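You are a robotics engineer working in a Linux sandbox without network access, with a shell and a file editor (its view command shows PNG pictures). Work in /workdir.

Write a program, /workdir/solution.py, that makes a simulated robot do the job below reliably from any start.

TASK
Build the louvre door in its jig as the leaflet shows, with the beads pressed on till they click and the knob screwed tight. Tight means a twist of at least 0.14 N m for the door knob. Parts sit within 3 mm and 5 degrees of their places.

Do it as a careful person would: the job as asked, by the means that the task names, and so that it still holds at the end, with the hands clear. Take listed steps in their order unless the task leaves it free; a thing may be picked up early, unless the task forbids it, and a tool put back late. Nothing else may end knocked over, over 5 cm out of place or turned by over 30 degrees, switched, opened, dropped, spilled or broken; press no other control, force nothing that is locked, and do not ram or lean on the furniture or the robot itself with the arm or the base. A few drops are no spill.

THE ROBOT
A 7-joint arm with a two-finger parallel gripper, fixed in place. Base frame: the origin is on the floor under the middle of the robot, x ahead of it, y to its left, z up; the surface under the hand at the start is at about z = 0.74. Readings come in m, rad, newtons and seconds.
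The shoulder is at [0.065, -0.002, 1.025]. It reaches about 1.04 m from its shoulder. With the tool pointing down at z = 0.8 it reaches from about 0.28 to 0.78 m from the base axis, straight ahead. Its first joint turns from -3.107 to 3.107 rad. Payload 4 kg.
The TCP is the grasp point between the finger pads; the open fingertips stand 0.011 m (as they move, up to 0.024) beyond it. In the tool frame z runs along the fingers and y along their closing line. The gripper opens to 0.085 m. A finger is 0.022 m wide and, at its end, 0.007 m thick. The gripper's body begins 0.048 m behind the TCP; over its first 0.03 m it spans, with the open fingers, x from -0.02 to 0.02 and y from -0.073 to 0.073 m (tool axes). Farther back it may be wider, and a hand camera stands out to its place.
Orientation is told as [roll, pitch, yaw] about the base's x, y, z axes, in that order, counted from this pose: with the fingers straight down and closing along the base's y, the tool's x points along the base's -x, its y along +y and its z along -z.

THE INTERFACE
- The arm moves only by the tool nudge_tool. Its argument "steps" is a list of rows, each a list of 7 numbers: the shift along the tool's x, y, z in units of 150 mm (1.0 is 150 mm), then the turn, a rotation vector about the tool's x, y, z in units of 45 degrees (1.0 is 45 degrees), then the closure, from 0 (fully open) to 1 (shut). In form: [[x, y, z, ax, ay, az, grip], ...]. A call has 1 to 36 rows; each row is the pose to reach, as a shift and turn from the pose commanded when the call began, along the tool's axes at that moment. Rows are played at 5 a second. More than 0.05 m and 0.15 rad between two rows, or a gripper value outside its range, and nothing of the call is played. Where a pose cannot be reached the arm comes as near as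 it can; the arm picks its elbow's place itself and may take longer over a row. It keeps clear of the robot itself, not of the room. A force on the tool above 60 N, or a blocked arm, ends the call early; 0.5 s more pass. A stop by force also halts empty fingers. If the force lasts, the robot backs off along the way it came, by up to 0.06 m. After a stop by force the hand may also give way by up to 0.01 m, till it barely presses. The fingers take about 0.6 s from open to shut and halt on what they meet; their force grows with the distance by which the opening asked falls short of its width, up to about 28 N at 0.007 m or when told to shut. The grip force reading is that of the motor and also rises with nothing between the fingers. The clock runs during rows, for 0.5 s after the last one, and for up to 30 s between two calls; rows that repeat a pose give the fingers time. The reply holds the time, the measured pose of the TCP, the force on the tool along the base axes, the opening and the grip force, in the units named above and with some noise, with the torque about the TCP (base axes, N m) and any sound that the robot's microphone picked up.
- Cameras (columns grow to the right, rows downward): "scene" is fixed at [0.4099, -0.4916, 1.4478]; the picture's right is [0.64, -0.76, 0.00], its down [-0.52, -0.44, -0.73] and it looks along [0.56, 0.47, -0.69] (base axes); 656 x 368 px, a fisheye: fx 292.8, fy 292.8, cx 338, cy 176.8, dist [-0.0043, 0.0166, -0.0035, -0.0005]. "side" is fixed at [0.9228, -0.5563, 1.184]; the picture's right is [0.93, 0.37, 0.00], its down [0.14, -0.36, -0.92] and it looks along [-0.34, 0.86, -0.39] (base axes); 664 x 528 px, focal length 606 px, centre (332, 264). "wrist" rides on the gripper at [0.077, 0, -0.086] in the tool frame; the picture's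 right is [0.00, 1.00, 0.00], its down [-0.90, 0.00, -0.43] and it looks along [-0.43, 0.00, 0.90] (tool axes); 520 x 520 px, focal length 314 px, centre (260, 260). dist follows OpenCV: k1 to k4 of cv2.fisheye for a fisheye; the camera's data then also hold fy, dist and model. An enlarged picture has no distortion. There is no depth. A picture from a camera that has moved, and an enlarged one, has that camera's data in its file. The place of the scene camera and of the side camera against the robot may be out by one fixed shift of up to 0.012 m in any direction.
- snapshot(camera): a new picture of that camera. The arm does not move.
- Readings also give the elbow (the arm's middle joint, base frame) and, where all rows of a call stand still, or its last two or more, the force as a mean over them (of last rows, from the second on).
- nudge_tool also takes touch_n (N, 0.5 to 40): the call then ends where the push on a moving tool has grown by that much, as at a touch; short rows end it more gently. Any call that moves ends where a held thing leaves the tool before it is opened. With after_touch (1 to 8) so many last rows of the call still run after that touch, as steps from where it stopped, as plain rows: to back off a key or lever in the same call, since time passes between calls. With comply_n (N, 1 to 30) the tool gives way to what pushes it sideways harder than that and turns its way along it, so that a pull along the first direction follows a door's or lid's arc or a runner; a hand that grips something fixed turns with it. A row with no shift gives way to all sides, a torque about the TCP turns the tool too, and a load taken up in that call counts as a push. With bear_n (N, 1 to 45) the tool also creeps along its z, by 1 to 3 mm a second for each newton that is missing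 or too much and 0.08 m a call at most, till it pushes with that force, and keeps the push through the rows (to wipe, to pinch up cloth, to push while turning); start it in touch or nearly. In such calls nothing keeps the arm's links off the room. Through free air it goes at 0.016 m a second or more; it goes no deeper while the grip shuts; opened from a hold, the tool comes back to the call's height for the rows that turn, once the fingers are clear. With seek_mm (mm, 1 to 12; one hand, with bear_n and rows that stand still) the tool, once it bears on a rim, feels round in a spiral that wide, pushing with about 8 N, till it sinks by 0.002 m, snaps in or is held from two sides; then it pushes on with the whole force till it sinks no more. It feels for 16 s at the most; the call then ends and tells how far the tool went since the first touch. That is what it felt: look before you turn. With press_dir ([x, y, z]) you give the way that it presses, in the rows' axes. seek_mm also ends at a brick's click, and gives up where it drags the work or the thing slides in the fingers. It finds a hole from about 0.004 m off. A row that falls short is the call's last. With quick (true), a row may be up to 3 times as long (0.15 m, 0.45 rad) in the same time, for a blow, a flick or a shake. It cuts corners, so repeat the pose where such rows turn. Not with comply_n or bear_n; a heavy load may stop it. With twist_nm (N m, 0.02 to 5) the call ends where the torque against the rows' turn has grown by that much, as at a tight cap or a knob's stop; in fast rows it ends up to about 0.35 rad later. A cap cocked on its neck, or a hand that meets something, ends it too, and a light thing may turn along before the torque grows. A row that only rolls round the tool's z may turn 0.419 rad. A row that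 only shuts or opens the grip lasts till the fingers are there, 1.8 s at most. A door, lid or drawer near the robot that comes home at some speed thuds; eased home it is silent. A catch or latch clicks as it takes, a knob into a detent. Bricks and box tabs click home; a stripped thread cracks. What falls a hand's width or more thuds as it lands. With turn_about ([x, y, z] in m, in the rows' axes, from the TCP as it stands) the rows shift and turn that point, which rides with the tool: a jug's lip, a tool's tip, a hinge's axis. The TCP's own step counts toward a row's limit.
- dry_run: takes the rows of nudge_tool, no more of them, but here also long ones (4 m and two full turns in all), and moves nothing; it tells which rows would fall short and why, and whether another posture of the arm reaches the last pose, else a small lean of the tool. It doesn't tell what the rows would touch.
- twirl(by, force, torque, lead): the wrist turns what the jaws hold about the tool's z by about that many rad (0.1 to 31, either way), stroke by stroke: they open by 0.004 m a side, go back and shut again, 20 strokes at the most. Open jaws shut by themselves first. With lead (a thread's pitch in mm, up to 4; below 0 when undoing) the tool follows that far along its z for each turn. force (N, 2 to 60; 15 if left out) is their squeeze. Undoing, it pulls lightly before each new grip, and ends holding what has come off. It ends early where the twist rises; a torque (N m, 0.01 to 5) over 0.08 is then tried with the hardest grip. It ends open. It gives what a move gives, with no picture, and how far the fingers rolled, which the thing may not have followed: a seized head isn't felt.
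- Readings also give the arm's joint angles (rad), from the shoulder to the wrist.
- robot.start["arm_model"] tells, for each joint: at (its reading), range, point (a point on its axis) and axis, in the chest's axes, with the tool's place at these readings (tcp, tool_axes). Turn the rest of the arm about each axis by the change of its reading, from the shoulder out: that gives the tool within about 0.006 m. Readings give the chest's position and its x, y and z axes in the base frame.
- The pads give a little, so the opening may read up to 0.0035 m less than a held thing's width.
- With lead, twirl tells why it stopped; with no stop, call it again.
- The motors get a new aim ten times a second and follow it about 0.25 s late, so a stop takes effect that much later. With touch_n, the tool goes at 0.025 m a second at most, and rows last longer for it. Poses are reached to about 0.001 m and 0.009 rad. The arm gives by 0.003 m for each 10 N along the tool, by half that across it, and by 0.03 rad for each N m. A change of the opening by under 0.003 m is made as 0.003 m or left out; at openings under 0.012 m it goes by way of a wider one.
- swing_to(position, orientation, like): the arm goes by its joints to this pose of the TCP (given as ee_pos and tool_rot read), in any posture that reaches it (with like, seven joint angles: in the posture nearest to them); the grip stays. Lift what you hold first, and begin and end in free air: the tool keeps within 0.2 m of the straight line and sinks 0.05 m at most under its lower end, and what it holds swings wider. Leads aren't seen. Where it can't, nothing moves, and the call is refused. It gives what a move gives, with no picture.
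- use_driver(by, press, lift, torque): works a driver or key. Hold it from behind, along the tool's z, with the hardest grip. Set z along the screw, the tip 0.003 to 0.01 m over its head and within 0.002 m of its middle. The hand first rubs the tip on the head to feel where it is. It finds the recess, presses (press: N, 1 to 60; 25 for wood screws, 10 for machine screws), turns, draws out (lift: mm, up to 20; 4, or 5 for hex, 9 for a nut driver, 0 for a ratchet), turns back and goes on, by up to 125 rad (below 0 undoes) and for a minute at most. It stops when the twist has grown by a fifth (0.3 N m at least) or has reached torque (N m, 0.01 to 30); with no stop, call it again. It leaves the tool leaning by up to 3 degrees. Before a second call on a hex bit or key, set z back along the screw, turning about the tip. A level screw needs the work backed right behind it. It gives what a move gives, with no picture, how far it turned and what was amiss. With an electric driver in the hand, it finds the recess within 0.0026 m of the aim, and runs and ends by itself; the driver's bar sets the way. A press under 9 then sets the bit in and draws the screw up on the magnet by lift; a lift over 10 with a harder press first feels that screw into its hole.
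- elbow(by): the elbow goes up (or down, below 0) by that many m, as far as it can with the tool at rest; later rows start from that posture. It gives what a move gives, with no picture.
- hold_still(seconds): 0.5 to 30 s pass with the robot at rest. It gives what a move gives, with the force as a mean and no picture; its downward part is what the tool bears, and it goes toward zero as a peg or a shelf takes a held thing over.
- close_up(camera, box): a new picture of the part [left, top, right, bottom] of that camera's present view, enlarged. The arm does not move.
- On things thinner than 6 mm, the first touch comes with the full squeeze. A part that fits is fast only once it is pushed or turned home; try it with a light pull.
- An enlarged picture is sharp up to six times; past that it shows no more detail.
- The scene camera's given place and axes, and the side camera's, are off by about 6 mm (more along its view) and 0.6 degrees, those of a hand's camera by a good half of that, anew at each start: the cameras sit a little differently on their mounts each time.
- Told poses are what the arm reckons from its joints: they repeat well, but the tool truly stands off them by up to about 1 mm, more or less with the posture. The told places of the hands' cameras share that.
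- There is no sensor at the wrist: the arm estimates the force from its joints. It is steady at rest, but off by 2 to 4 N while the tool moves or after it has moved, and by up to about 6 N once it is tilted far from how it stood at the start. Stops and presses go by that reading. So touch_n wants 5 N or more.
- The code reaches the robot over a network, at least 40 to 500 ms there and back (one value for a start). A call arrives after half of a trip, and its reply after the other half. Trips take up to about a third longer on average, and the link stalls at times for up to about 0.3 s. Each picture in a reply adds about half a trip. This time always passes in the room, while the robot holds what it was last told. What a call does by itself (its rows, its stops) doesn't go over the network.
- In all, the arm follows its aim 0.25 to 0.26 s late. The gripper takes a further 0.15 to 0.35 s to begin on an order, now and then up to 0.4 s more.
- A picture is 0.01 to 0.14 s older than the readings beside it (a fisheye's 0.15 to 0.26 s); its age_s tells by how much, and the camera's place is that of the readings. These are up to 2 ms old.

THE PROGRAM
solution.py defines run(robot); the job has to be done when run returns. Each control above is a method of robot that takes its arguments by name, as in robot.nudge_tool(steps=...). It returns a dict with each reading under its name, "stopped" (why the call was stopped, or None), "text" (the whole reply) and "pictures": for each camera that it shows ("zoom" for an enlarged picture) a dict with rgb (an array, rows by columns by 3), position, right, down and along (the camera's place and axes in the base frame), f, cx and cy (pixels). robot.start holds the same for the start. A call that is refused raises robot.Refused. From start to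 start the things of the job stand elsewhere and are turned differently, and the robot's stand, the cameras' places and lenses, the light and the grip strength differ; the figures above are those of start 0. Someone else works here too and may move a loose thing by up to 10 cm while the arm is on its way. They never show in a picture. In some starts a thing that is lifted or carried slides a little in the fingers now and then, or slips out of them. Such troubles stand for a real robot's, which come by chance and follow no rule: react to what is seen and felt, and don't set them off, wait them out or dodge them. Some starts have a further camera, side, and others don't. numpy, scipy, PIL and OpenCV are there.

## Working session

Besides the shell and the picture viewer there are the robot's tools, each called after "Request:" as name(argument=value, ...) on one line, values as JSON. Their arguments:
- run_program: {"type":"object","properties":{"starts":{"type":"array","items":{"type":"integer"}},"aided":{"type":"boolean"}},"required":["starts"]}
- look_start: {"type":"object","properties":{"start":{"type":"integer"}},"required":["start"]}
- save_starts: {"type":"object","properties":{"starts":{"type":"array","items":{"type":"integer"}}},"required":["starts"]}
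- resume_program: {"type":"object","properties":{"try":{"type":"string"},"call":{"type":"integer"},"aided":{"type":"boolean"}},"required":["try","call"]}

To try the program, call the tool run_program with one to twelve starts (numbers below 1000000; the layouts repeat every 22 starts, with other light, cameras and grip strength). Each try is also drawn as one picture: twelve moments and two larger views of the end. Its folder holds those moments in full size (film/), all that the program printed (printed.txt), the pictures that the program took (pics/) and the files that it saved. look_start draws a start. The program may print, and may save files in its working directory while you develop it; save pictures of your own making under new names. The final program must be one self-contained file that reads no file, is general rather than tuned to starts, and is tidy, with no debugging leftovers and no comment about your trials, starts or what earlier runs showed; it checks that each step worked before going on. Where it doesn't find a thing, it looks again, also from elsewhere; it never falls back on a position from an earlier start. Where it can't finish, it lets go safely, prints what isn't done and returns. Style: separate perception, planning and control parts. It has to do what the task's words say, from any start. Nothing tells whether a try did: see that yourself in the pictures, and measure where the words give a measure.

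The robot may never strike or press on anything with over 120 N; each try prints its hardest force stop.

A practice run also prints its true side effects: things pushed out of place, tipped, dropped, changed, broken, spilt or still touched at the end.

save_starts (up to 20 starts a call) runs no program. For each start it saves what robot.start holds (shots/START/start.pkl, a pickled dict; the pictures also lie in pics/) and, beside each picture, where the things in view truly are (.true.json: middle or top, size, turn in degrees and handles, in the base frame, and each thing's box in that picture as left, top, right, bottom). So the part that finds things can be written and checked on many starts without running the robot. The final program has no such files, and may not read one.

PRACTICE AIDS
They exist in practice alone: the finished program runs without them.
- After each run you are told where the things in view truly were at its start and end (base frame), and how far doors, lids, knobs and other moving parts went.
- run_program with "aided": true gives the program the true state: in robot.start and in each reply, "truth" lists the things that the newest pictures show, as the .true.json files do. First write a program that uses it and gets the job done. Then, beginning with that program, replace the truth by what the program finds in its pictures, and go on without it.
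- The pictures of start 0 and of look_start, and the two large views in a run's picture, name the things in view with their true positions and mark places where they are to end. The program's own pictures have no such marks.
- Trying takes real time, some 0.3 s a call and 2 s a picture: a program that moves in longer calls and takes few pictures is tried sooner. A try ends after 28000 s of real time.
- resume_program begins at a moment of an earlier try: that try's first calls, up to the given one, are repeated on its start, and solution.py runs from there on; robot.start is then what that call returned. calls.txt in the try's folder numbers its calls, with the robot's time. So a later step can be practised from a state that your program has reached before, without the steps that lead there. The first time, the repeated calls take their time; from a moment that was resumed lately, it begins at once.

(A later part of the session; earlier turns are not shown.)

```bash
cd /workdir && ls && ls dev dev/tails dev/src tmp | head -150 && wc -l dev/src/*.py
```

```text
dev
pics
runs
shots
solution.py
start0
tmp
dev:
build.py
ends.py
ev.sh
lib0.py
mont.py
multi.py
prog.py
src
sub.py
tails
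tr.sh
truth.py
viz.py

dev/src:
00_head.py
10_kit.py
20_perception.py
22_fit.py
24_scene.py
26_stray.py
30_planning.py
32_grips.py
40_control.py
50_lookout.py
52_handler.py
54_builder.py

dev/tails:
cal0.py
cast.py
drop.py
log.py
small.py
survey0.py
t1.py
trace.py
x1.py
x2.py
x4.py
x5.py
x6.py
x7.py

tmp:
216.pkl
a.png
b.png
b1.py
b2.py
ba.py
bead.py
bead2.py
beads22.py
blk.py
c.png
c1.pkl
c1.py
c2.py
c3.py
c4.py
cal1.py
cases.py
cf.py
col.py
d1.py
d2.py
d3.py
d4.py
d5.out
d5.py
det0.py
det1.py
det2.py
det3.py
det4.py
e1.py
e2.py
e3.py
e4.py
e5.py
e6.py
ed1.py
ed2.py
ed3.py
final_040.py
fit0.py
fit1.py
g1.py
g2.py
g3.py
g4.py
g5.py
g6.py
g7.py
h1.py
h2.pkl
h2.py
h3.py
h4.py
inhand.py
k1.py
kh.py
kh.txt
knob.png
kp.py
leaf.py
m1.py
mont.py
mos0.py
o2.py
o3.py
ortho.py
plain.png
pm.py
q1.py
q10.py
q11.py
q2.py
q3.py
q4.py
q5.py
q6.py
q7.py
q8.py
q9.py
r1.py
r2.py
rack.py
rack2.py
reg.py
rest.py
rest1.py
rest2.py
route.py
s.py
sf.py
sl.py
sol_clean.py
solution_final1.py
src_022
src_025
src_028
src_029
src_030
src_032
src_033
src_037
src_040
   181 dev/src/00_head.py
    95 dev/src/10_kit.py
   253 dev/src/20_perception.py
   201 dev/src/22_fit.py
    64 dev/src/24_scene.py
   210 dev/src/26_stray.py
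   136 dev/src/30_planning.py
   243 dev/src/32_grips.py
   168 dev/src/40_control.py
   179 dev/src/50_lookout.py
   188 dev/src/52_handler.py
   283 dev/src/54_builder.py
  2201 total
```

```bash
cd /workdir && cat dev/src/00_head.py dev/src/10_kit.py
```

```text
"""Builds the louvre door in its jig: stiles, rails, pegs, slats, beads and knob.

Lengths are in millimetres, angles in degrees, forces in newtons and poses are 4 x 4 matrices.
Each part has its x along its length and its z up, and is gripped across its y.
The jig's x runs to the robot's right, its y away from the robot, and z = 0 is the top of its board.

Sections: geometry, the kit and the hand, perception, planning, control, and the job that joins them.
"""
import collections
import functools
import itertools
import re

import cv2
import numpy as np
from scipy.ndimage import gaussian_filter1d
from scipy.optimize import least_squares
from scipy.spatial import ConvexHull, cKDTree
from scipy.spatial.transform import Rotation

TABLE_Z = 740.0


class Setback(Exception):
    """A step has not worked out."""


class Dropped(Setback):
    """The part has left the hand, at about this position."""

    def __init__(self, name, position):
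        super().__init__(f'the {name} has slipped out of the fingers')
        self.position = position


# ======================================================================================
# Geometry
# ======================================================================================

def frame(position=(0, 0, 0), axes=np.eye(3)):
    pose = np.eye(4)
    pose[:3, :3], pose[:3, 3] = axes, position
    return pose


def shift(x=0.0, y=0.0, z=0.0):
    return frame((x, y, z))


def turn(x=0.0, y=0.0, z=0.0):
    """The rotation with this rotation vector."""
    return frame(axes=Rotation.from_rotvec([x, y, z], degrees=True).as_matrix())


def offset(six):
    return shift(*six[:3]) @ turn(*six[3:])


def difference(start, end):
    """The six numbers for which start @ offset(six) is end."""
    step = inv(start) @ end
    return np.r_[step[:3, 3], Rotation.from_matrix(step[:3, :3]).as_rotvec(degrees=True)]


def inv(pose):
    return frame(-pose[:3, :3].T @ pose[:3, 3], pose[:3, :3].T)


def apply(pose, points):
    return np.asarray(points, float) @ pose[:3, :3].T + pose[:3, 3]


def norm(vectors):
    return np.linalg.norm(vectors, axis=-1)


def heading(vector):
    return np.degrees(np.arctan2(vector[1], vector[0]))


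def wrap(angle, period=360):
    return (angle + period / 2) % period - period / 2


def sin(angle):
    return np.sin(np.radians(angle))


def ramp(values, zero, one):
    return np.clip((values - zero) / (one - zero), 0, 1)


def grid(*axes):
    return np.array(list(itertools.product(*axes)), float)


def span(low, high, step):
    return np.linspace(low, high, int(np.ceil(abs(high - low) / step)) + 1)


def box(x, y, z):
    """Corners of a box; each argument is a (low, high) pair or a half size."""
    return grid(*[(-side, side) if np.isscalar(side) else side for side in (x, y, z)])


def lathe(*profile, centre=(0, 0)):
    """Corners of a round body about z with this profile of (radius, z) pairs."""
    angles = np.radians(np.arange(0, 360, 12))
    return np.array([(centre[0] + r * np.cos(a), centre[1] + r * np.sin(a), z) for r, z in profile for a in angles])


class Shape:
    """A rigid body made of convex solids, with notch edges on its top and round spots on its top or underside."""

    def __init__(self, name, solids, spots=(), notches=(), extras=()):
        self.name = name
        self.solids = list(solids)      # these give the outline in a picture
        self.spots = list(spots)        # (centre, radius, +1 if bright or -1 if dark)
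        self.notches = list(notches)    # (start, end, direction of the darker side)
        self.pieces = (*solids, *extras)
        self.planes = [np.unique(ConvexHull(piece).equations.round(5), axis=0) for piece in self.pieces]
        corners = np.vstack(self.pieces)
        self.low, self.high = corners.min(0), corners.max(0)
        self.middle = (np.vstack(solids).min(0) + np.vstack(solids).max(0)) / 2

    def distance(self, points):
        """A lower bound of each point's distance from the body; negative inside."""
        return np.min([(points @ p[:, :3].T + p[:, 3]).max(1) for p in self.planes], axis=0)

    def skin(self, step=15):
        """Points on the boxes round the body's solids."""
        points = []
        for solid in self.pieces:
            inside = grid(*[span(a, b, step) for a, b in zip(solid.min(0), solid.max(0))])
            points.append(inside[((inside == solid.min(0)) | (inside == solid.max(0))).any(1)])
        return np.vstack(points)

    def surface(self):
        """Points on the body itself."""
        skin = self.skin(4)
        return np.vstack([skin[self.distance(skin) < 0.5], *self.pieces])


class Thing:
    """A shape at a pose in the base frame."""

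    def __init__(self, shape, pose):
        self.shape, self.pose = shape, pose
        self.astray = False             # it may lie anyhow, not as it was laid out
        self.tries = 0                  # how often it has been chosen
        self.failed_grips = []          # poses of the tool at which it could not be taken

    @property
    def position(self):
        return self.pose[:3, 3]

    @property
    def middle(self):
        return apply(self.pose, self.shape.middle)

    def aligned_with(self, pose, distance, angle):
        """Whether it lies near this pose, with its z along that pose's z one way or the other."""
        near = norm(self.middle - apply(pose, self.shape.middle)) < distance
        return near and norm(np.cross(self.pose[:3, 2], pose[:3, 2])) < sin(angle)


def clearance(points, things, floor=TABLE_Z):
    """How far these points keep from the things and from the height of the floor under them (50 at the most)."""
    least = min(50.0, points[:, 2].min() - floor)
    for thing in things:
        local, reach = apply(inv(thing.pose), points), max(least, 0)
        local = local[((local > thing.shape.low - reach) & (local < thing.shape.high + reach)).all(1)]
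        if len(local):
            least = min(least, thing.shape.distance(local).min())
    return least


def inside(corners, points):
    """How far each point lies inside the polygon with these corners, seen from above."""
    sides = ConvexHull(corners).equations
    return -(points[..., :2] @ sides[:, :2].T + sides[:, 2]).max(-1)
# ======================================================================================
# The kit and the hand
# ======================================================================================

BOARD = 12.0                            # thickness of the jig's board
STILE_Y, RAIL_X = 88.0, 147.0           # middles of the stiles and rails in the jig
SLOT_X = 10.2 + 26.0 * np.arange(-4, 5)  # middles of the slots' mouths along a stile
PIN_X, PIN_Y = 90.0, 9.5                # a bead's pins on a stile, y towards the slots
STUD_Y = -13.0
BEAD_ROLL = 36.0                        # how a bead leans that lies on its pins and on one edge
SLOT_DEPTH = 33.6                       # from a slot's mouth to its bottom, at 45 degrees


def stile_shape(name, side):
    """A stile with its slots towards `side` (+1 or -1 along y); z = 0 is its underside."""
    spots = [((x, 0, 15), 4.25, -1) for x in (-RAIL_X, RAIL_X)]
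    spots += [((x, side * PIN_Y, 30), 2.75, -1) for x in (-PIN_X, PIN_X)]
    notches = []
    for x in SLOT_X:
        notches.append(((x - 5.45, side * 15, 30), (x - 5.45, side * 21, 30), (1, 0, 0)))
        notches.append(((x - 4.5, side * 14, 30), (x + 2, side * 14, 30), (0, side, 0)))
    stud = [lathe((3, 30), (3, 42), centre=(0, STUD_Y))] if side > 0 else []
    return Shape(name, [box(168, 22, (0, 15)), box(126, 22, (0, 30))], spots, notches, stud)


KNOB_STILE = stile_shape('knob stile', 1)
PLAIN_STILE = stile_shape('plain stile', -1)
STILES = (KNOB_STILE, PLAIN_STILE)
RAIL = Shape('rail', [box(110, 21, (15, 30)), box(66, 21, (0, 30))],
             spots=[((x, 0, 30), 4.25, -1) for x in (-STILE_Y, STILE_Y)])
PEG = Shape('peg', [lathe((3, 0), (4, 1.5), (4, 40.5), (3, 42))])
SLAT = Shape('slat', [np.vstack([box(73.5, 3, (1.5, 28.5)), box(73.5, 1.5, (0, 30))])])
BEAD = Shape('bead', [box(125, 12, (0, 8))], spots=[((x, 0, -7), 2.3, 1) for x in (-PIN_X, PIN_X)],
             extras=[lathe((2.5, -7), (2.5, 0), centre=(x, 0)) for x in (-PIN_X, PIN_X)])
KNOB = Shape('knob', [lathe((9, 0), (9, 0.8), (7.5, 7.5)), lathe((7.5, 7.5), (7.5, 12)),
                      lathe((7.5, 12), (16, 18), (16, 27.5), (14.8, 28.3), (8, 30.6), (1, 32))], spots=[((0, 0, 0), 3, -1)])

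JIG = Shape('jig', [box(195, 136.5, (-BOARD, 0))], extras=[box(116, 65.6, (0, 3))],
            spots=[((sx * x, sy * y, 10.1), 3.0, 1)
                   for x, y in ((138.4, 120.4), (178.4, 80.4)) for sx in (-1, 1) for sy in (-1, 1)])
FENCES = Shape('fences', [box(157, (110.4, 129), (0, 10)), box(157, (-129, -110.4), (0, 10)),
                          box((168.4, 187), 99, (0, 10)), box((-187, -168.4), 99, (0, 10))])
RACK = Shape('slat rack', [box(62, 121, (0, 8)), box((45, 55), 122, (0, 24)), box((-55, -45), 122, (0, 24))])
BLOCK = Shape('peg block', [box(32, 32, (0, 18))])
REST = Shape('bead rest', [box(65, 41, (0, 5)), box((55, 65), 41, (0, 12)), box((-65, -55), 41, (0, 12))])
LEAFLET = Shape('leaflet', [np.vstack([box(212, (0, 190), (0, 4)), box(212, (142, 152), (270, 278))])])
PEG_HOLES = grid((-18, 18), (-18, 18))
RACK_Y = 26.0 * np.arange(-4, 5)
SLOTS = [shift(x, 0, 30) @ turn(y=45) @ turn(z=90) for x in SLOT_X]      # a slat at each slot's mouth, in the jig
CONTENTS = {RACK: (SLAT, [shift(0, y, 15) for y in RACK_Y]), BLOCK: (PEG, [shift(x, y, 6) for x, y in PEG_HOLES])}
# Where parts sink into other things: (that thing, the part, its poses there).
SEATS = [(BLOCK, *CONTENTS[BLOCK]), (RACK, SLAT, [shift(x, y, 15) for x, y in grid(range(-105, 106, 35), RACK_Y)]),
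         (JIG, SLAT, [slot @ shift(z=-SLOT_DEPTH) for slot in SLOTS]),
         (JIG, PEG, [shift(x, y, 15) for x, y in grid((-RAIL_X, RAIL_X), (-STILE_Y, STILE_Y))]),
         (KNOB_STILE, BEAD, [shift(0, PIN_Y, 30)]), (PLAIN_STILE, BEAD, [shift(0, -PIN_Y, 30)]),
         (KNOB_STILE, KNOB, [shift(0, STUD_Y, 36)])]
KNOB_WIDTH = 32.0

CAMERA_MOUNT = shift(76.7, 0, -86) @ turn(y=-25.5) @ turn(z=90)
FULL_GAP = 85.0


def slot_side(stile):
    return 1 if stile is KNOB_STILE else -1


def fingertip(gap):
    """How far the fingertips stand beyond the TCP at this opening."""
    return 24.2 - 57 * (1 - np.sqrt(1 - ((gap / 2 - 5.5) / 57) ** 2))


def finger_solids(gap):
    """Pads, their backing, the links and the palm, in the tool frame."""
    half, tip = gap / 2, fingertip(gap)
    finger = [box(12, (half, half + 8.5), (tip - 38, tip + 1)),
              box(10, (half + 2, half + 15), (tip - 38, tip - 4)),
              np.vstack([box(18, (half + 1.5, half + 15), (tip - 50, tip - 38)), box(18, (8, 21), (-82, -74))]),
              np.vstack([box(10, (half + 8, half + 35), (tip - 56, tip - 40)), box(10, (50, 75), (-90, -73))])]
    return finger + [solid * (1, -1, 1) for solid in finger] + [box(20, 28, (-80, -50.5))]


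@functools.lru_cache
def hand_points(gap):
    """Points on the outside of the hand, its camera and the wrist, in the tool frame."""
    half, tip = gap / 2, fingertip(gap)
    pad = grid((-11, -5.5, 0, 5.5, 11), (half, half + 7.5), (tip, tip - 6, tip - 12, tip - 24))
    backing = grid((-9, 0, 9), [half + 14], (tip - 5, tip - 12, tip - 24))
    links = grid((-19, -10, 0, 10, 19), (half + 8, half + 16), [tip - 37])
    elbows = np.vstack([grid((-13, -4, 4, 13), half + np.array([22, 28, 34]), [tip - 41]),
                        grid((-13, 13), [half + 34], [tip - 52]), grid((-9, 9), [74], (-74, -90))])
    finger = np.vstack([pad, backing, links, elbows])
    boxes = [box(20, 20, (-75, -48)), box((-66, -38), 19, (-110, -64)), box((62, 104), 22, (-110, -72)),
             grid((83, 104), (-14, -7, 0, 7, 14), [-72]), box((45, 95), 46, (-170, -125))]
    wrist = lathe(*[(47, z) for z in (-90, -130, -170, -220, -270, -320)])[::3]
    return np.vstack([finger, finger * (1, -1, 1), *boxes, wrist])
```

```bash
cd /workdir && cat dev/src/30_planning.py dev/src/32_grips.py
```

```text
# ======================================================================================
# Planning
# ======================================================================================

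SHOULDER = np.array([60.0, 0.0, 1025.0])
UPPER_ARM, FOREARM, HAND = 420.8, 314.3, 309.5
DOWNWARD = turn(x=180)                  # the tool pointing down, its camera towards +x


def polar(pose):
    """A pose as azimuth, radius and height about the shoulder, the tool's lean (two numbers) and its twist."""
    away = pose[:3, 3] - SHOULDER
    axes = turn(z=-heading(away)) @ frame(axes=pose[:3, :3])
    hinge = np.cross((0, 0, -1), axes[:3, 2])
    lean = hinge / max(norm(hinge), 1e-9) * np.degrees(np.arctan2(norm(hinge), -axes[2, 2]))
    return np.array([heading(away), norm(away[:2]), pose[2, 3], *lean[:2], heading((turn(*-lean) @ axes)[:2, 0])])


def from_polar(values):
    azimuth, radius, height, lean_x, lean_y, twist = values
    return (shift(*SHOULDER[:2]) @ turn(z=azimuth) @ shift(radius, 0, height)
            @ turn(lean_x, lean_y) @ turn(z=twist) @ DOWNWARD)


def reachable(pose, slack=6.0):
    """Whether the arm gets there with its elbow up, its wrist bent down and no joint at its end."""
    wrist = pose[:3, 3] - HAND * pose[:3, 2] - SHOULDER
    distance = norm(wrist)
    if not 270 < distance < UPPER_ARM + FOREARM - slack or norm(wrist[:2]) < 215:
        return False
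    bend = np.arccos((FOREARM ** 2 + distance ** 2 - UPPER_ARM ** 2) / (2 * FOREARM * distance))
    forearm = turn(z=heading(wrist)) @ turn(y=np.degrees(bend - np.arcsin(wrist[2] / distance)))
    ahead, _, upward = pose[:3, 2] @ forearm[:3, :3]
    return ahead > np.cos(np.radians(114 - slack / 3)) and upward < -sin(slack) and abs(polar(pose)[5]) < 150


def steps_between(start, end, length, angle):
    step = difference(start, end)
    return max(norm(step[:3]) / length, norm(step[3:]) / angle)


def straight(start, end, length, angle=5.0):
    """Poses along the straight way, without its start."""
    count = max(1, int(np.ceil(steps_between(start, end, length, angle))))
    return [start @ offset(difference(start, end) * k / count) for k in range(1, count + 1)]


def sweep(stations, length=42.0, angle=6.5):
    """Poses along the way through these polar stations, starting and ending gently."""
    fine = [a + (b - a) * t for a, b in zip(stations, stations[1:]) for t in np.arange(10) / 10] + [stations[-1]]
    poses = [from_polar(values) for values in fine]
    way = np.cumsum([0] + [steps_between(a, b, length, angle) + 1e-6 for a, b in zip(poses, poses[1:])])
    count = int(np.ceil(way[-1])) + 2
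    pace = np.minimum(np.minimum(np.arange(1, count + 1), np.arange(count, 0, -1)) / 3 + 1 / 6, 1)
    marks = np.cumsum(pace) / pace.sum() * way[-1]
    return [from_polar([np.interp(mark, way, column) for column in np.array(fine).T]) for mark in marks]


class World:
    """What is known to stand on the table."""

    def __init__(self):
        self.things = []
        self.fitted = {}                # those that are in the door, by their places
        self.table = None               # the corners of its top
        self.clutter = None             # a search tree of the places on it where something unknown stands

    def all(self, *shapes):
        return [thing for thing in self.things if thing.shape in shapes]

    def loose(self, *shapes):
        return [thing for thing in self.all(*shapes) if thing not in self.fitted.values()]

    def add(self, shape, pose):
        self.things.append(Thing(shape, pose))
        return self.things[-1]

    def others(self, thing):
        return [other for other in self.things if other is not thing]

    def identities(self, thing):
        """The shapes that a loose thing may have, the likelier first: the two stiles look much alike."""
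        alike = sorted(STILES, key=lambda shape: shape is not thing.shape) if thing.shape in STILES else [thing.shape]
        return [shape for shape in alike if shape.name not in self.fitted]

    def seats(self, thing):
        """The poses in slots and holes that are free for this part."""
        poses = [holder.pose @ place for shape, part, places in SEATS if part is thing.shape
                 for holder in self.all(shape) for place in places]
        return [pose for pose in poses
                if not any(other.aligned_with(pose, 15, 20) for other in self.others(thing) if other.shape is thing.shape)]

    def bare(self, points):
        """How far these points keep from the table's edge and from the clutter, seen from above."""
        margin = inside(self.table, points).min()
        return min(margin, self.clutter.query(points[:, :2])[0].min()) if margin > 0 else margin

    def clearance(self, points, ignore=(), floor=TABLE_Z):
        return clearance(points, [thing for thing in self.things if thing not in ignore], floor)

    def route(self, start, twist, goal, body, laden):
        """The lowest clear way for these points of the tool frame; `twist` is the last joint's angle.

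        A laden hand keeps away from the table's edge if it can.
        """
        first, last = polar(start), polar(goal)
        first[5] = twist + wrap(first[5] - twist)
        room = [self.clearance(apply(pose, body)) for pose in (start, goal)]
        if room[1] < 1:
            raise Setback('the place to go to is taken')
        ways = [[first, last]]
        for lean, rise, radius in itertools.product((1, 0.5, 0), (0, 25, 60, 120, 200, 300), (1000, 620, 520, 420, 330)):
            top = max(first[2], last[2]) + rise
            turning = [np.r_[end[0], min(end[1], radius), top, lean * end[3:5], end[5]] for end in (first, last)]
            ways.append([first, *turning, last])
        for detours in np.random.default_rng(0).uniform(-1, 1, (200, 2, 6)) * (12, 160, 80, 0, 0, 20) + (0, -90, 80, 0, 0, 0):
            ways.append([first, *([first, last] + detours), last])
        inset = min(120, *inside(self.table, np.array([start[:3, 3], goal[:3, 3]]))) - 10 if laden else None
        for (margin, wary), stations in itertools.product(((14, laden), (6, laden), (2, False)), ways):
            needed, poses = min(margin, min(room) - 1.5), sweep(stations, 20, 4)
            if wary and inside(self.table, np.array(poses)[:, :3, 3]).min() < inset:
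                continue
            if all((abs(first[5]) > 145 or reachable(pose, 1)) and self.clearance(apply(pose, body)) >= needed for pose in poses):
                return sweep(stations)
        raise Setback('no clear way')

    def viewpoint(self, target, distance, yaw, gap, lean=0.0, slant=10.0, tilt=0.0):
        """A clear tool pose from which the camera sees the target, `slant` degrees off the tool's axis."""
        azimuth = heading(target - SHOULDER)
        for more, farther, aside in itertools.product((0, 8, 16, 24, 32, 42, 52), (0, 50), (0, 180, 90, -90)):
            axes = turn(z=azimuth) @ turn(y=-lean - more) @ turn(z=yaw + aside - azimuth) @ turn(y=tilt) @ DOWNWARD
            ray = (distance + farther) * np.array([-np.sin(np.radians(slant)), 0, np.cos(np.radians(slant))])
            pose = shift(*target) @ axes @ shift(*-(ray + CAMERA_MOUNT[:3, 3]))
            if reachable(pose, 12) and self.clearance(apply(pose, hand_points(gap))) > 18:
                return pose
        raise Setback('no place to look from')
# ---- grips ---------------------------------------------------------------------------

class Hold:
    """How a kind of part is taken. The best values come first in each list."""

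    def __init__(self, places, lows, plays, lift, yaws=(0, 180), pitches=(0, 10, 20), sink=0):
        self.places = places            # along the part
        self.lows = lows                # height of the fingertips over its underside
        self.plays = plays              # by how much the fingers open wider than the part
        self.sink = sink                # how much deeper they then go, unless they touch down
        self.lift, self.yaws, self.pitches = lift, yaws, pitches

    def grips(self, stance, rough):
        """(cost, arguments of Grip), the cheapest first. Rough grips only serve to move a part to a better spot."""
        def either(*sizes):
            return sorted({sign * size for size in sizes for sign in (1, -1)})

        leans, best = itertools.product(either(*self.pitches), [0], [0]), self.pitches[0]
        if rough:
            skews = either(0, 12) if stance.height > 7 else [0]         # fingers set askew ride up on a thin part
            leans = itertools.product(either(*range(0, 71, 10)), either(0, 8, 16, 24), skews)
        options = itertools.product(self.places, self.lows, self.plays, self.yaws, leans)
        lean = wrap(heading(stance.attitude[1:3, 1]), 90) / 2
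        return sorted((abs(place) / 30 + self.lows.index(low) + 0.5 * self.plays.index(play) + abs(abs(pitch) - best) / 12
                       + abs(roll - lean) / 5 + abs(skew) / 8, (place, low, play, yaw, pitch, roll, skew))
                      for place, low, play, yaw, (pitch, roll, skew) in options
                      if low + stance.width * sin(abs(roll)) < 0.8 * stance.height)


ALL_ROUND = tuple(range(0, 360, 45))
HOLDS = {**dict.fromkeys(STILES, Hold((0, -20, 20, -40, 40, -65, 65), (14, 6, 23), (20, 12, 5, 30), 45)),
         RAIL: Hold((0, -25, 25, -50, 50, -70, 70), (14, 6, 23), (20, 10, 5, 32), 45),
         PEG: Hold((0,), (30,), (14, 8), 35, ALL_ROUND),
         SLAT: Hold((0, -15, 15, -30, 30), (21,), (9, 7, 4), 40),
         BEAD: Hold((-28, 28, -50, 50, -75, 75, -100, 100), (1.5, 3), (16, 9, 28, 5), 30),
         KNOB: Hold((0,), (10,), (20, 10, 5), 30, ALL_ROUND, [0])}
# The same for a part that lies on its side or upside down.
FALLEN_HOLDS = {**dict.fromkeys((*STILES, RAIL), Hold((0, -25, 25, -50, 50), (16, 23, 30, 6), (14, 8, 4, 30), 45)),
                PEG: Hold((0, 5, -5, 12, -12), (0.7, 1.8), (14, 8, 4), 35, pitches=[40], sink=3),
                SLAT: Hold((0, -20, 20, -40, 40, -58, 58), (0.7, 1.8), (14, 8, 4), 40, sink=4),
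                BEAD: Hold((-28, 28, -50, 50, -80, 80, -105, 105), (16, 1.5), (16, 9), 30),
                KNOB: Hold((0,), (3, 7), (20, 10, 5), 30, pitches=[40])}
BACK_OFF = 50.0                         # how far from a grip the hand stops for a last look
LEAST_ROOM = 0.6                        # between the fingers and anything else
LEAD = 45.0                             # from how far a part is brought to its goal, at the most
EASY_REACH = 700.0                      # the radius up to which a part can be taken however it is turned


class Stance:
    """A part taken as standing on one of its sides, with a frame under its middle: z upward, y across the fingers."""

    def __init__(self, shape, pose, turning, shaky=False):
        self.shape, self.pose, self.shaky = shape, pose, shaky
        corners = apply(inv(turning), np.vstack(shape.pieces if shaky else shape.solids))
        low, high = corners.min(0), corners.max(0)
        self.attitude = shift(*-(low + high)[:2] / 2, -low[2]) @ inv(turning)       # the part's pose in that frame
        self.width, self.height = (high - low)[1:]
        self.upright = self.attitude[2, 2] > 0.4
        self.hold = (HOLDS if self.upright else FALLEN_HOLDS)[shape]
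        self.overturned = shape is BEAD and self.attitude[2, 2] < -0.5              # it has to go end over end
        self.tipping = shape in (*STILES, RAIL, BEAD) and not (self.upright or self.overturned)     # or over an edge


def stances(thing):
    """The ways to regard a part for a grip, the most level one first. A bead that rests on its pins is shaky."""
    shape, pose = thing.shape, thing.pose
    if shape is BEAD and pose[2, 2] > 0.5 and (pose[2, 2] < 0.97 or pose[2, 3] < TABLE_Z + 9.5):
        return [Stance(shape, pose, turn(x=-heading(pose[2, [2, 1]])), shaky=True)]
    poses, turnings = [pose], [turn(x=angle) for angle in (0, 90, 180, 270)]
    if shape in (PEG, KNOB):
        turnings = [turn(), turn(y=90), turn(y=180) if shape is KNOB else turn(y=90) @ turn(z=90)]
    if shape in (PEG, SLAT):
        poses = [twin for twin in (pose, pose @ shift(z=shape.high[2]) @ turn(x=180)) if twin[2, 2] > -0.5]
    if shape is KNOB and pose[2, 2] < -0.9:
        poses = [pose @ turn(z=yaw) for yaw in ALL_ROUND[:4]]
    sides = sorted(itertools.product(poses, turnings), key=lambda side: -np.dot(*side)[2, 2].round(2))
    return [Stance(shape, *side) for side in sides if np.dot(*side)[2, 2] > 0.55]


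class Grip:
    """A way to take a part: the tool's pose in the part's frame, and the opening to come in with."""

    def __init__(self, stance, place, low, play, yaw, pitch, roll, skew):
        self.stance, self.opening = stance, stance.width + play
        self.play = 4 if stance.tipping else play       # for letting go
        axes = turn(x=roll) @ turn(z=yaw + skew) @ turn(y=pitch) @ DOWNWARD
        middle = low + stance.width / 2 * abs(axes[2, 1]) + 11 * abs(axes[2, 0])
        tool = shift(place, 0, middle) @ axes @ shift(z=-fingertip(stance.width))
        self.pose = inv(stance.attitude) @ tool
        self.grasp = inv(tool) @ shift(place) @ turn(z=skew) @ shift(-place) @ stance.attitude      # the part in the shut hand
        self.lift = apply(inv(tool), (0, 0, stance.hold.lift)) - inv(tool)[:3, 3]                   # in the tool frame

    def room(self, world, thing):
        """How clear of everything the hand keeps on its way into this grip; 0 where it cannot get there."""
        tool, hand, room = self.stance.pose @ self.pose, hand_points(self.opening), 50.0
        way_in = np.vstack([hand - (0, 0, back) for back in (6, 12, 18, 25, 32, 40, BACK_OFF)])
        for points in (hand_points(self.stance.width), hand, way_in):
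            room = min(room, world.clearance(apply(tool, points), [thing]))
            if room < LEAST_ROOM:
                return 0
        within_reach = reachable(tool) and reachable(tool @ shift(*self.lift), 2) and reachable(tool @ shift(z=-BACK_OFF))
        return within_reach * min(room, thing.shape.distance(apply(self.pose, hand)).min())

    def serves(self, world, thing, goal, rough):
        """Whether the hand can bring the part to this pose."""
        there = goal @ inv(self.grasp)
        before = [shift(z=25) @ there, there @ shift(z=-BACK_OFF)] if rough else [goal @ shift(z=LEAD) @ inv(self.grasp)]
        hand, way = hand_points(self.stance.width + rough * self.play), [there]
        if on_end(thing.shape, goal):
            behind = apply(goal, np.vstack(BEAD.solids))[:, 2].max() - (there @ shift(z=fingertip(24)))[2, 3]
            if behind > 35 or there[2, 2] > -0.3:       # its upper end would swing into the palm, or the hand lie level
                return False
            way += laying_over(there, goal)
        return all(map(reachable, way + before)) and all(world.clearance(apply(pose, hand), [thing]) >= 0 for pose in way)


def on_end(shape, pose):
    return shape is BEAD and abs(pose[2, 0]) > 0.8


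def laying_over(tool, bead):
    """Poses of the tool that lower a bead from standing on one end, while it pivots between the fingertips."""
    upward, tip = bead[:3, 0] * np.sign(bead[2, 0]), shift(z=fingertip(24))
    foot = shift(*apply(bead, BEAD.middle) - BEAD.high[0] * upward) @ turn(z=heading(upward))
    held = inv(foot) @ tool @ tip
    fall, straightening = heading(held[[0, 2], 3]) - 5, 30 - np.degrees(np.arccos(-tool[2, 2]))
    return [foot @ shift(20 * share) @ turn(y=fall * share) @ shift(*held[:3, 3]) @ turn(y=(straightening - fall) * share)
            @ frame(axes=held[:3, :3]) @ inv(tip) for share in np.linspace(0, 1, 9)[1:]]


def cheapest(options):
    """These (cost, pose) pairs in order."""
    return sorted(options, key=lambda option: option[0])


def choose_grip(world, thing, goals=None):
    """The best (grip, goal) for a part; goals(stance) lists (cost, pose). Without goals, it is to go to a better spot."""
    rough, best = goals is None, (np.inf, None, None)
    for stance in [stance for stance in stances(thing) if rough or not stance.shaky]:
        options = cheapest(spots(world, thing, stance) if rough else goals(stance))
        for cost, arguments in stance.hold.grips(stance, rough):
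            if not options or cost + options[0][0] + 2.5 * rough > best[0]:
                break
            grip = Grip(stance, *arguments)
            tool, room = stance.pose @ grip.pose, grip.room(world, thing)
            failures = sum(steps_between(tool, other, 25, 28) < 1 for other in thing.failed_grips)
            if room < LEAST_ROOM or failures > 1:
                continue
            cost += 3 * ramp(room, 5, 1) + 4 * failures + (polar(tool)[5] / 110) ** 2
            for extra, goal in options:
                total = cost + extra + (polar(goal @ inv(grip.grasp))[5] / 110) ** 2
                if total < best[0] and grip.serves(world, thing, goal, rough):
                    best = (total, grip, goal)
    return best[1:]


def better_attitudes(stance):
    """Attitudes in which to set a part down so that it ends nearer to upright."""
    if stance.overturned:
        return [shift(-135) @ turn(y=-70) @ shift(125) @ turn(z=yaw) for yaw in (0, 180)]
    if stance.tipping:
        return [turn(x=-np.copysign(48, stance.attitude[2, 1])) @ stance.attitude]
    if stance.shape in (PEG, KNOB) and not stance.upright:
        return [turn(y=90 if stance.attitude[2, 2] < -0.5 else 0)]
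    return []


def spots(world, thing, stance):
    """(cost, pose) for setting a part down where it is easier to take, and as near to upright as the hand can turn it."""
    shape, attitudes = thing.shape, [(0, attitude) for attitude in better_attitudes(stance)]
    attitudes.append((16 if stance.overturned else 8 * bool(attitudes), stance.attitude))
    twists, yaws, count = ([0], ALL_ROUND, 5) if shape in (PEG, KNOB) else (range(-90, 91, 30), (0, 180), 20)
    on_rest = shape is BEAD and stance.upright
    if on_rest:
        places = [(abs(y) / 24, rest.pose @ shift(0, y, 12.2)) for rest in world.all(REST) for y in (0, 24, -24)]
    else:
        nearer, crosswise = (120, 90) if stance.overturned else (0, 0)          # the hand leans farthest to its sides
        places = [(abs(radius - 620) / 60 + abs(twist) / 45, shift(*SHOULDER[:2], TABLE_Z) @ turn(z=azimuth)
                   @ shift(radius - nearer) @ turn(z=twist + crosswise))
                  for azimuth, radius, twist in grid(range(-80, 101, 6), range(460, 701, 60), twists)]
    options = []
    for extra, attitude in attitudes:
        attitude = shift(z=-apply(attitude, np.vstack(shape.pieces))[:, 2].min()) @ attitude
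        body, clear = apply(stance.attitude if stance.overturned else attitude, shape.skin()), []
        for cost, place in places:
            outline = apply(place, body)
            if on_rest:
                room = 4 + world.clearance(outline, [thing, *world.all(REST)], floor=0)
            else:
                room = min(world.clearance(outline, [thing], floor=0), world.bare(outline))
            if room > 12:
                clear.append((cost + 5.5 * ramp(room, 45, 12) + extra, place))
        options += [(cost, place @ turn(z=yaw) @ attitude) for cost, place in cheapest(clear)[:count] for yaw in yaws]
    return options


def fingertips_on(point, yaw):
    """The shut hand on a point: upright at this yaw or, without a yaw, leaning outward as little as will reach."""
    if yaw is not None:
        return shift(*point) @ turn(z=yaw) @ DOWNWARD @ shift(z=-fingertip(0))
    for lean in range(5, 66, 5):
        pose = shift(*point) @ turn(z=heading(point - SHOULDER)) @ turn(y=-lean) @ DOWNWARD @ shift(11, 0, -fingertip(0))
        if reachable(pose):
            break
    return pose


def choose_drag(world, thing):
    """Poses of the shut hand that drag a part which cannot be gripped to where the fingers get at it."""
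    body, stance = apply(thing.pose, thing.shape.surface()), stances(thing)[0]
    base = shift(*thing.middle[:2], body[:, 2].min()) @ turn(z=heading(np.dot(stance.pose, inv(stance.attitude))[:3, 0]))
    beside = np.outer((-1, 1), stance.width / 2 + np.array([3, 20])).ravel()
    fingers = [apply(base, grid((place - 11, place + 11), beside, (2, 12, 25, 40))) for place in stance.hold.places]
    allowed, shifts = min(world.clearance(body, [thing], floor=0), 0) - 2, []
    inset = np.clip(inside(world.table, thing.middle) - 10, 15, 45)
    for direction in np.arange(0, 360, 1.5):
        for distance in range(10, 200, 10):
            way = shift(*distance * np.dot(base, turn(z=direction))[:3, 0])
            if world.clearance(apply(way, body), [thing], floor=0) < allowed - distance / 60:     # walls guide it a little
                break
            if distance % 20 == 0 and inside(world.table, apply(way, thing.middle)) > inset:
                room = max(world.clearance(apply(way, points), [thing], floor=0) for points in fingers)
                shifts.append((distance / 20 - min(room, 30) + max(polar(way @ base)[1] - EASY_REACH, 0) / 8, way))
    touches = []
    for along, across in grid((0, 20, -20, 45, -45, 62, -62), (0, 2, -2, 5, -5)):
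        local = apply(inv(base @ shift(along, across)), body)
        under = local[(abs(local[:, :2]) < 7).all(1), 2]
        if len(under):
            point = apply(base, (along, across, under.max()))
            touches += [(point, yaw) for yaw in (*(heading(base[:3, 0]) + np.arange(0, 360, 90)), None)]
    loose = [other for other in world.loose(*STILES, RAIL, BEAD, KNOB) if other is not thing]

    def clear(pose):
        points = apply(pose, hand_points(0))
        return reachable(pose) and world.clearance(points, [thing]) > 1.5 and clearance(points, loose, floor=0) > 6

    touches = sorted((touch for touch in touches if clear(fingertips_on(*touch))),
                     key=lambda touch: fingertips_on(*touch)[2, 2].round(3))
    for (_, way), (point, yaw) in itertools.product(cheapest(shifts), touches):
        start, end = fingertips_on(point, yaw), fingertips_on(apply(way, point), yaw)
        if all(map(clear, straight(start, end, 8)[::-1])):
            return [start, *straight(start, end, 25)]
    raise Setback(f'no way to take the {thing.shape.name}')
```

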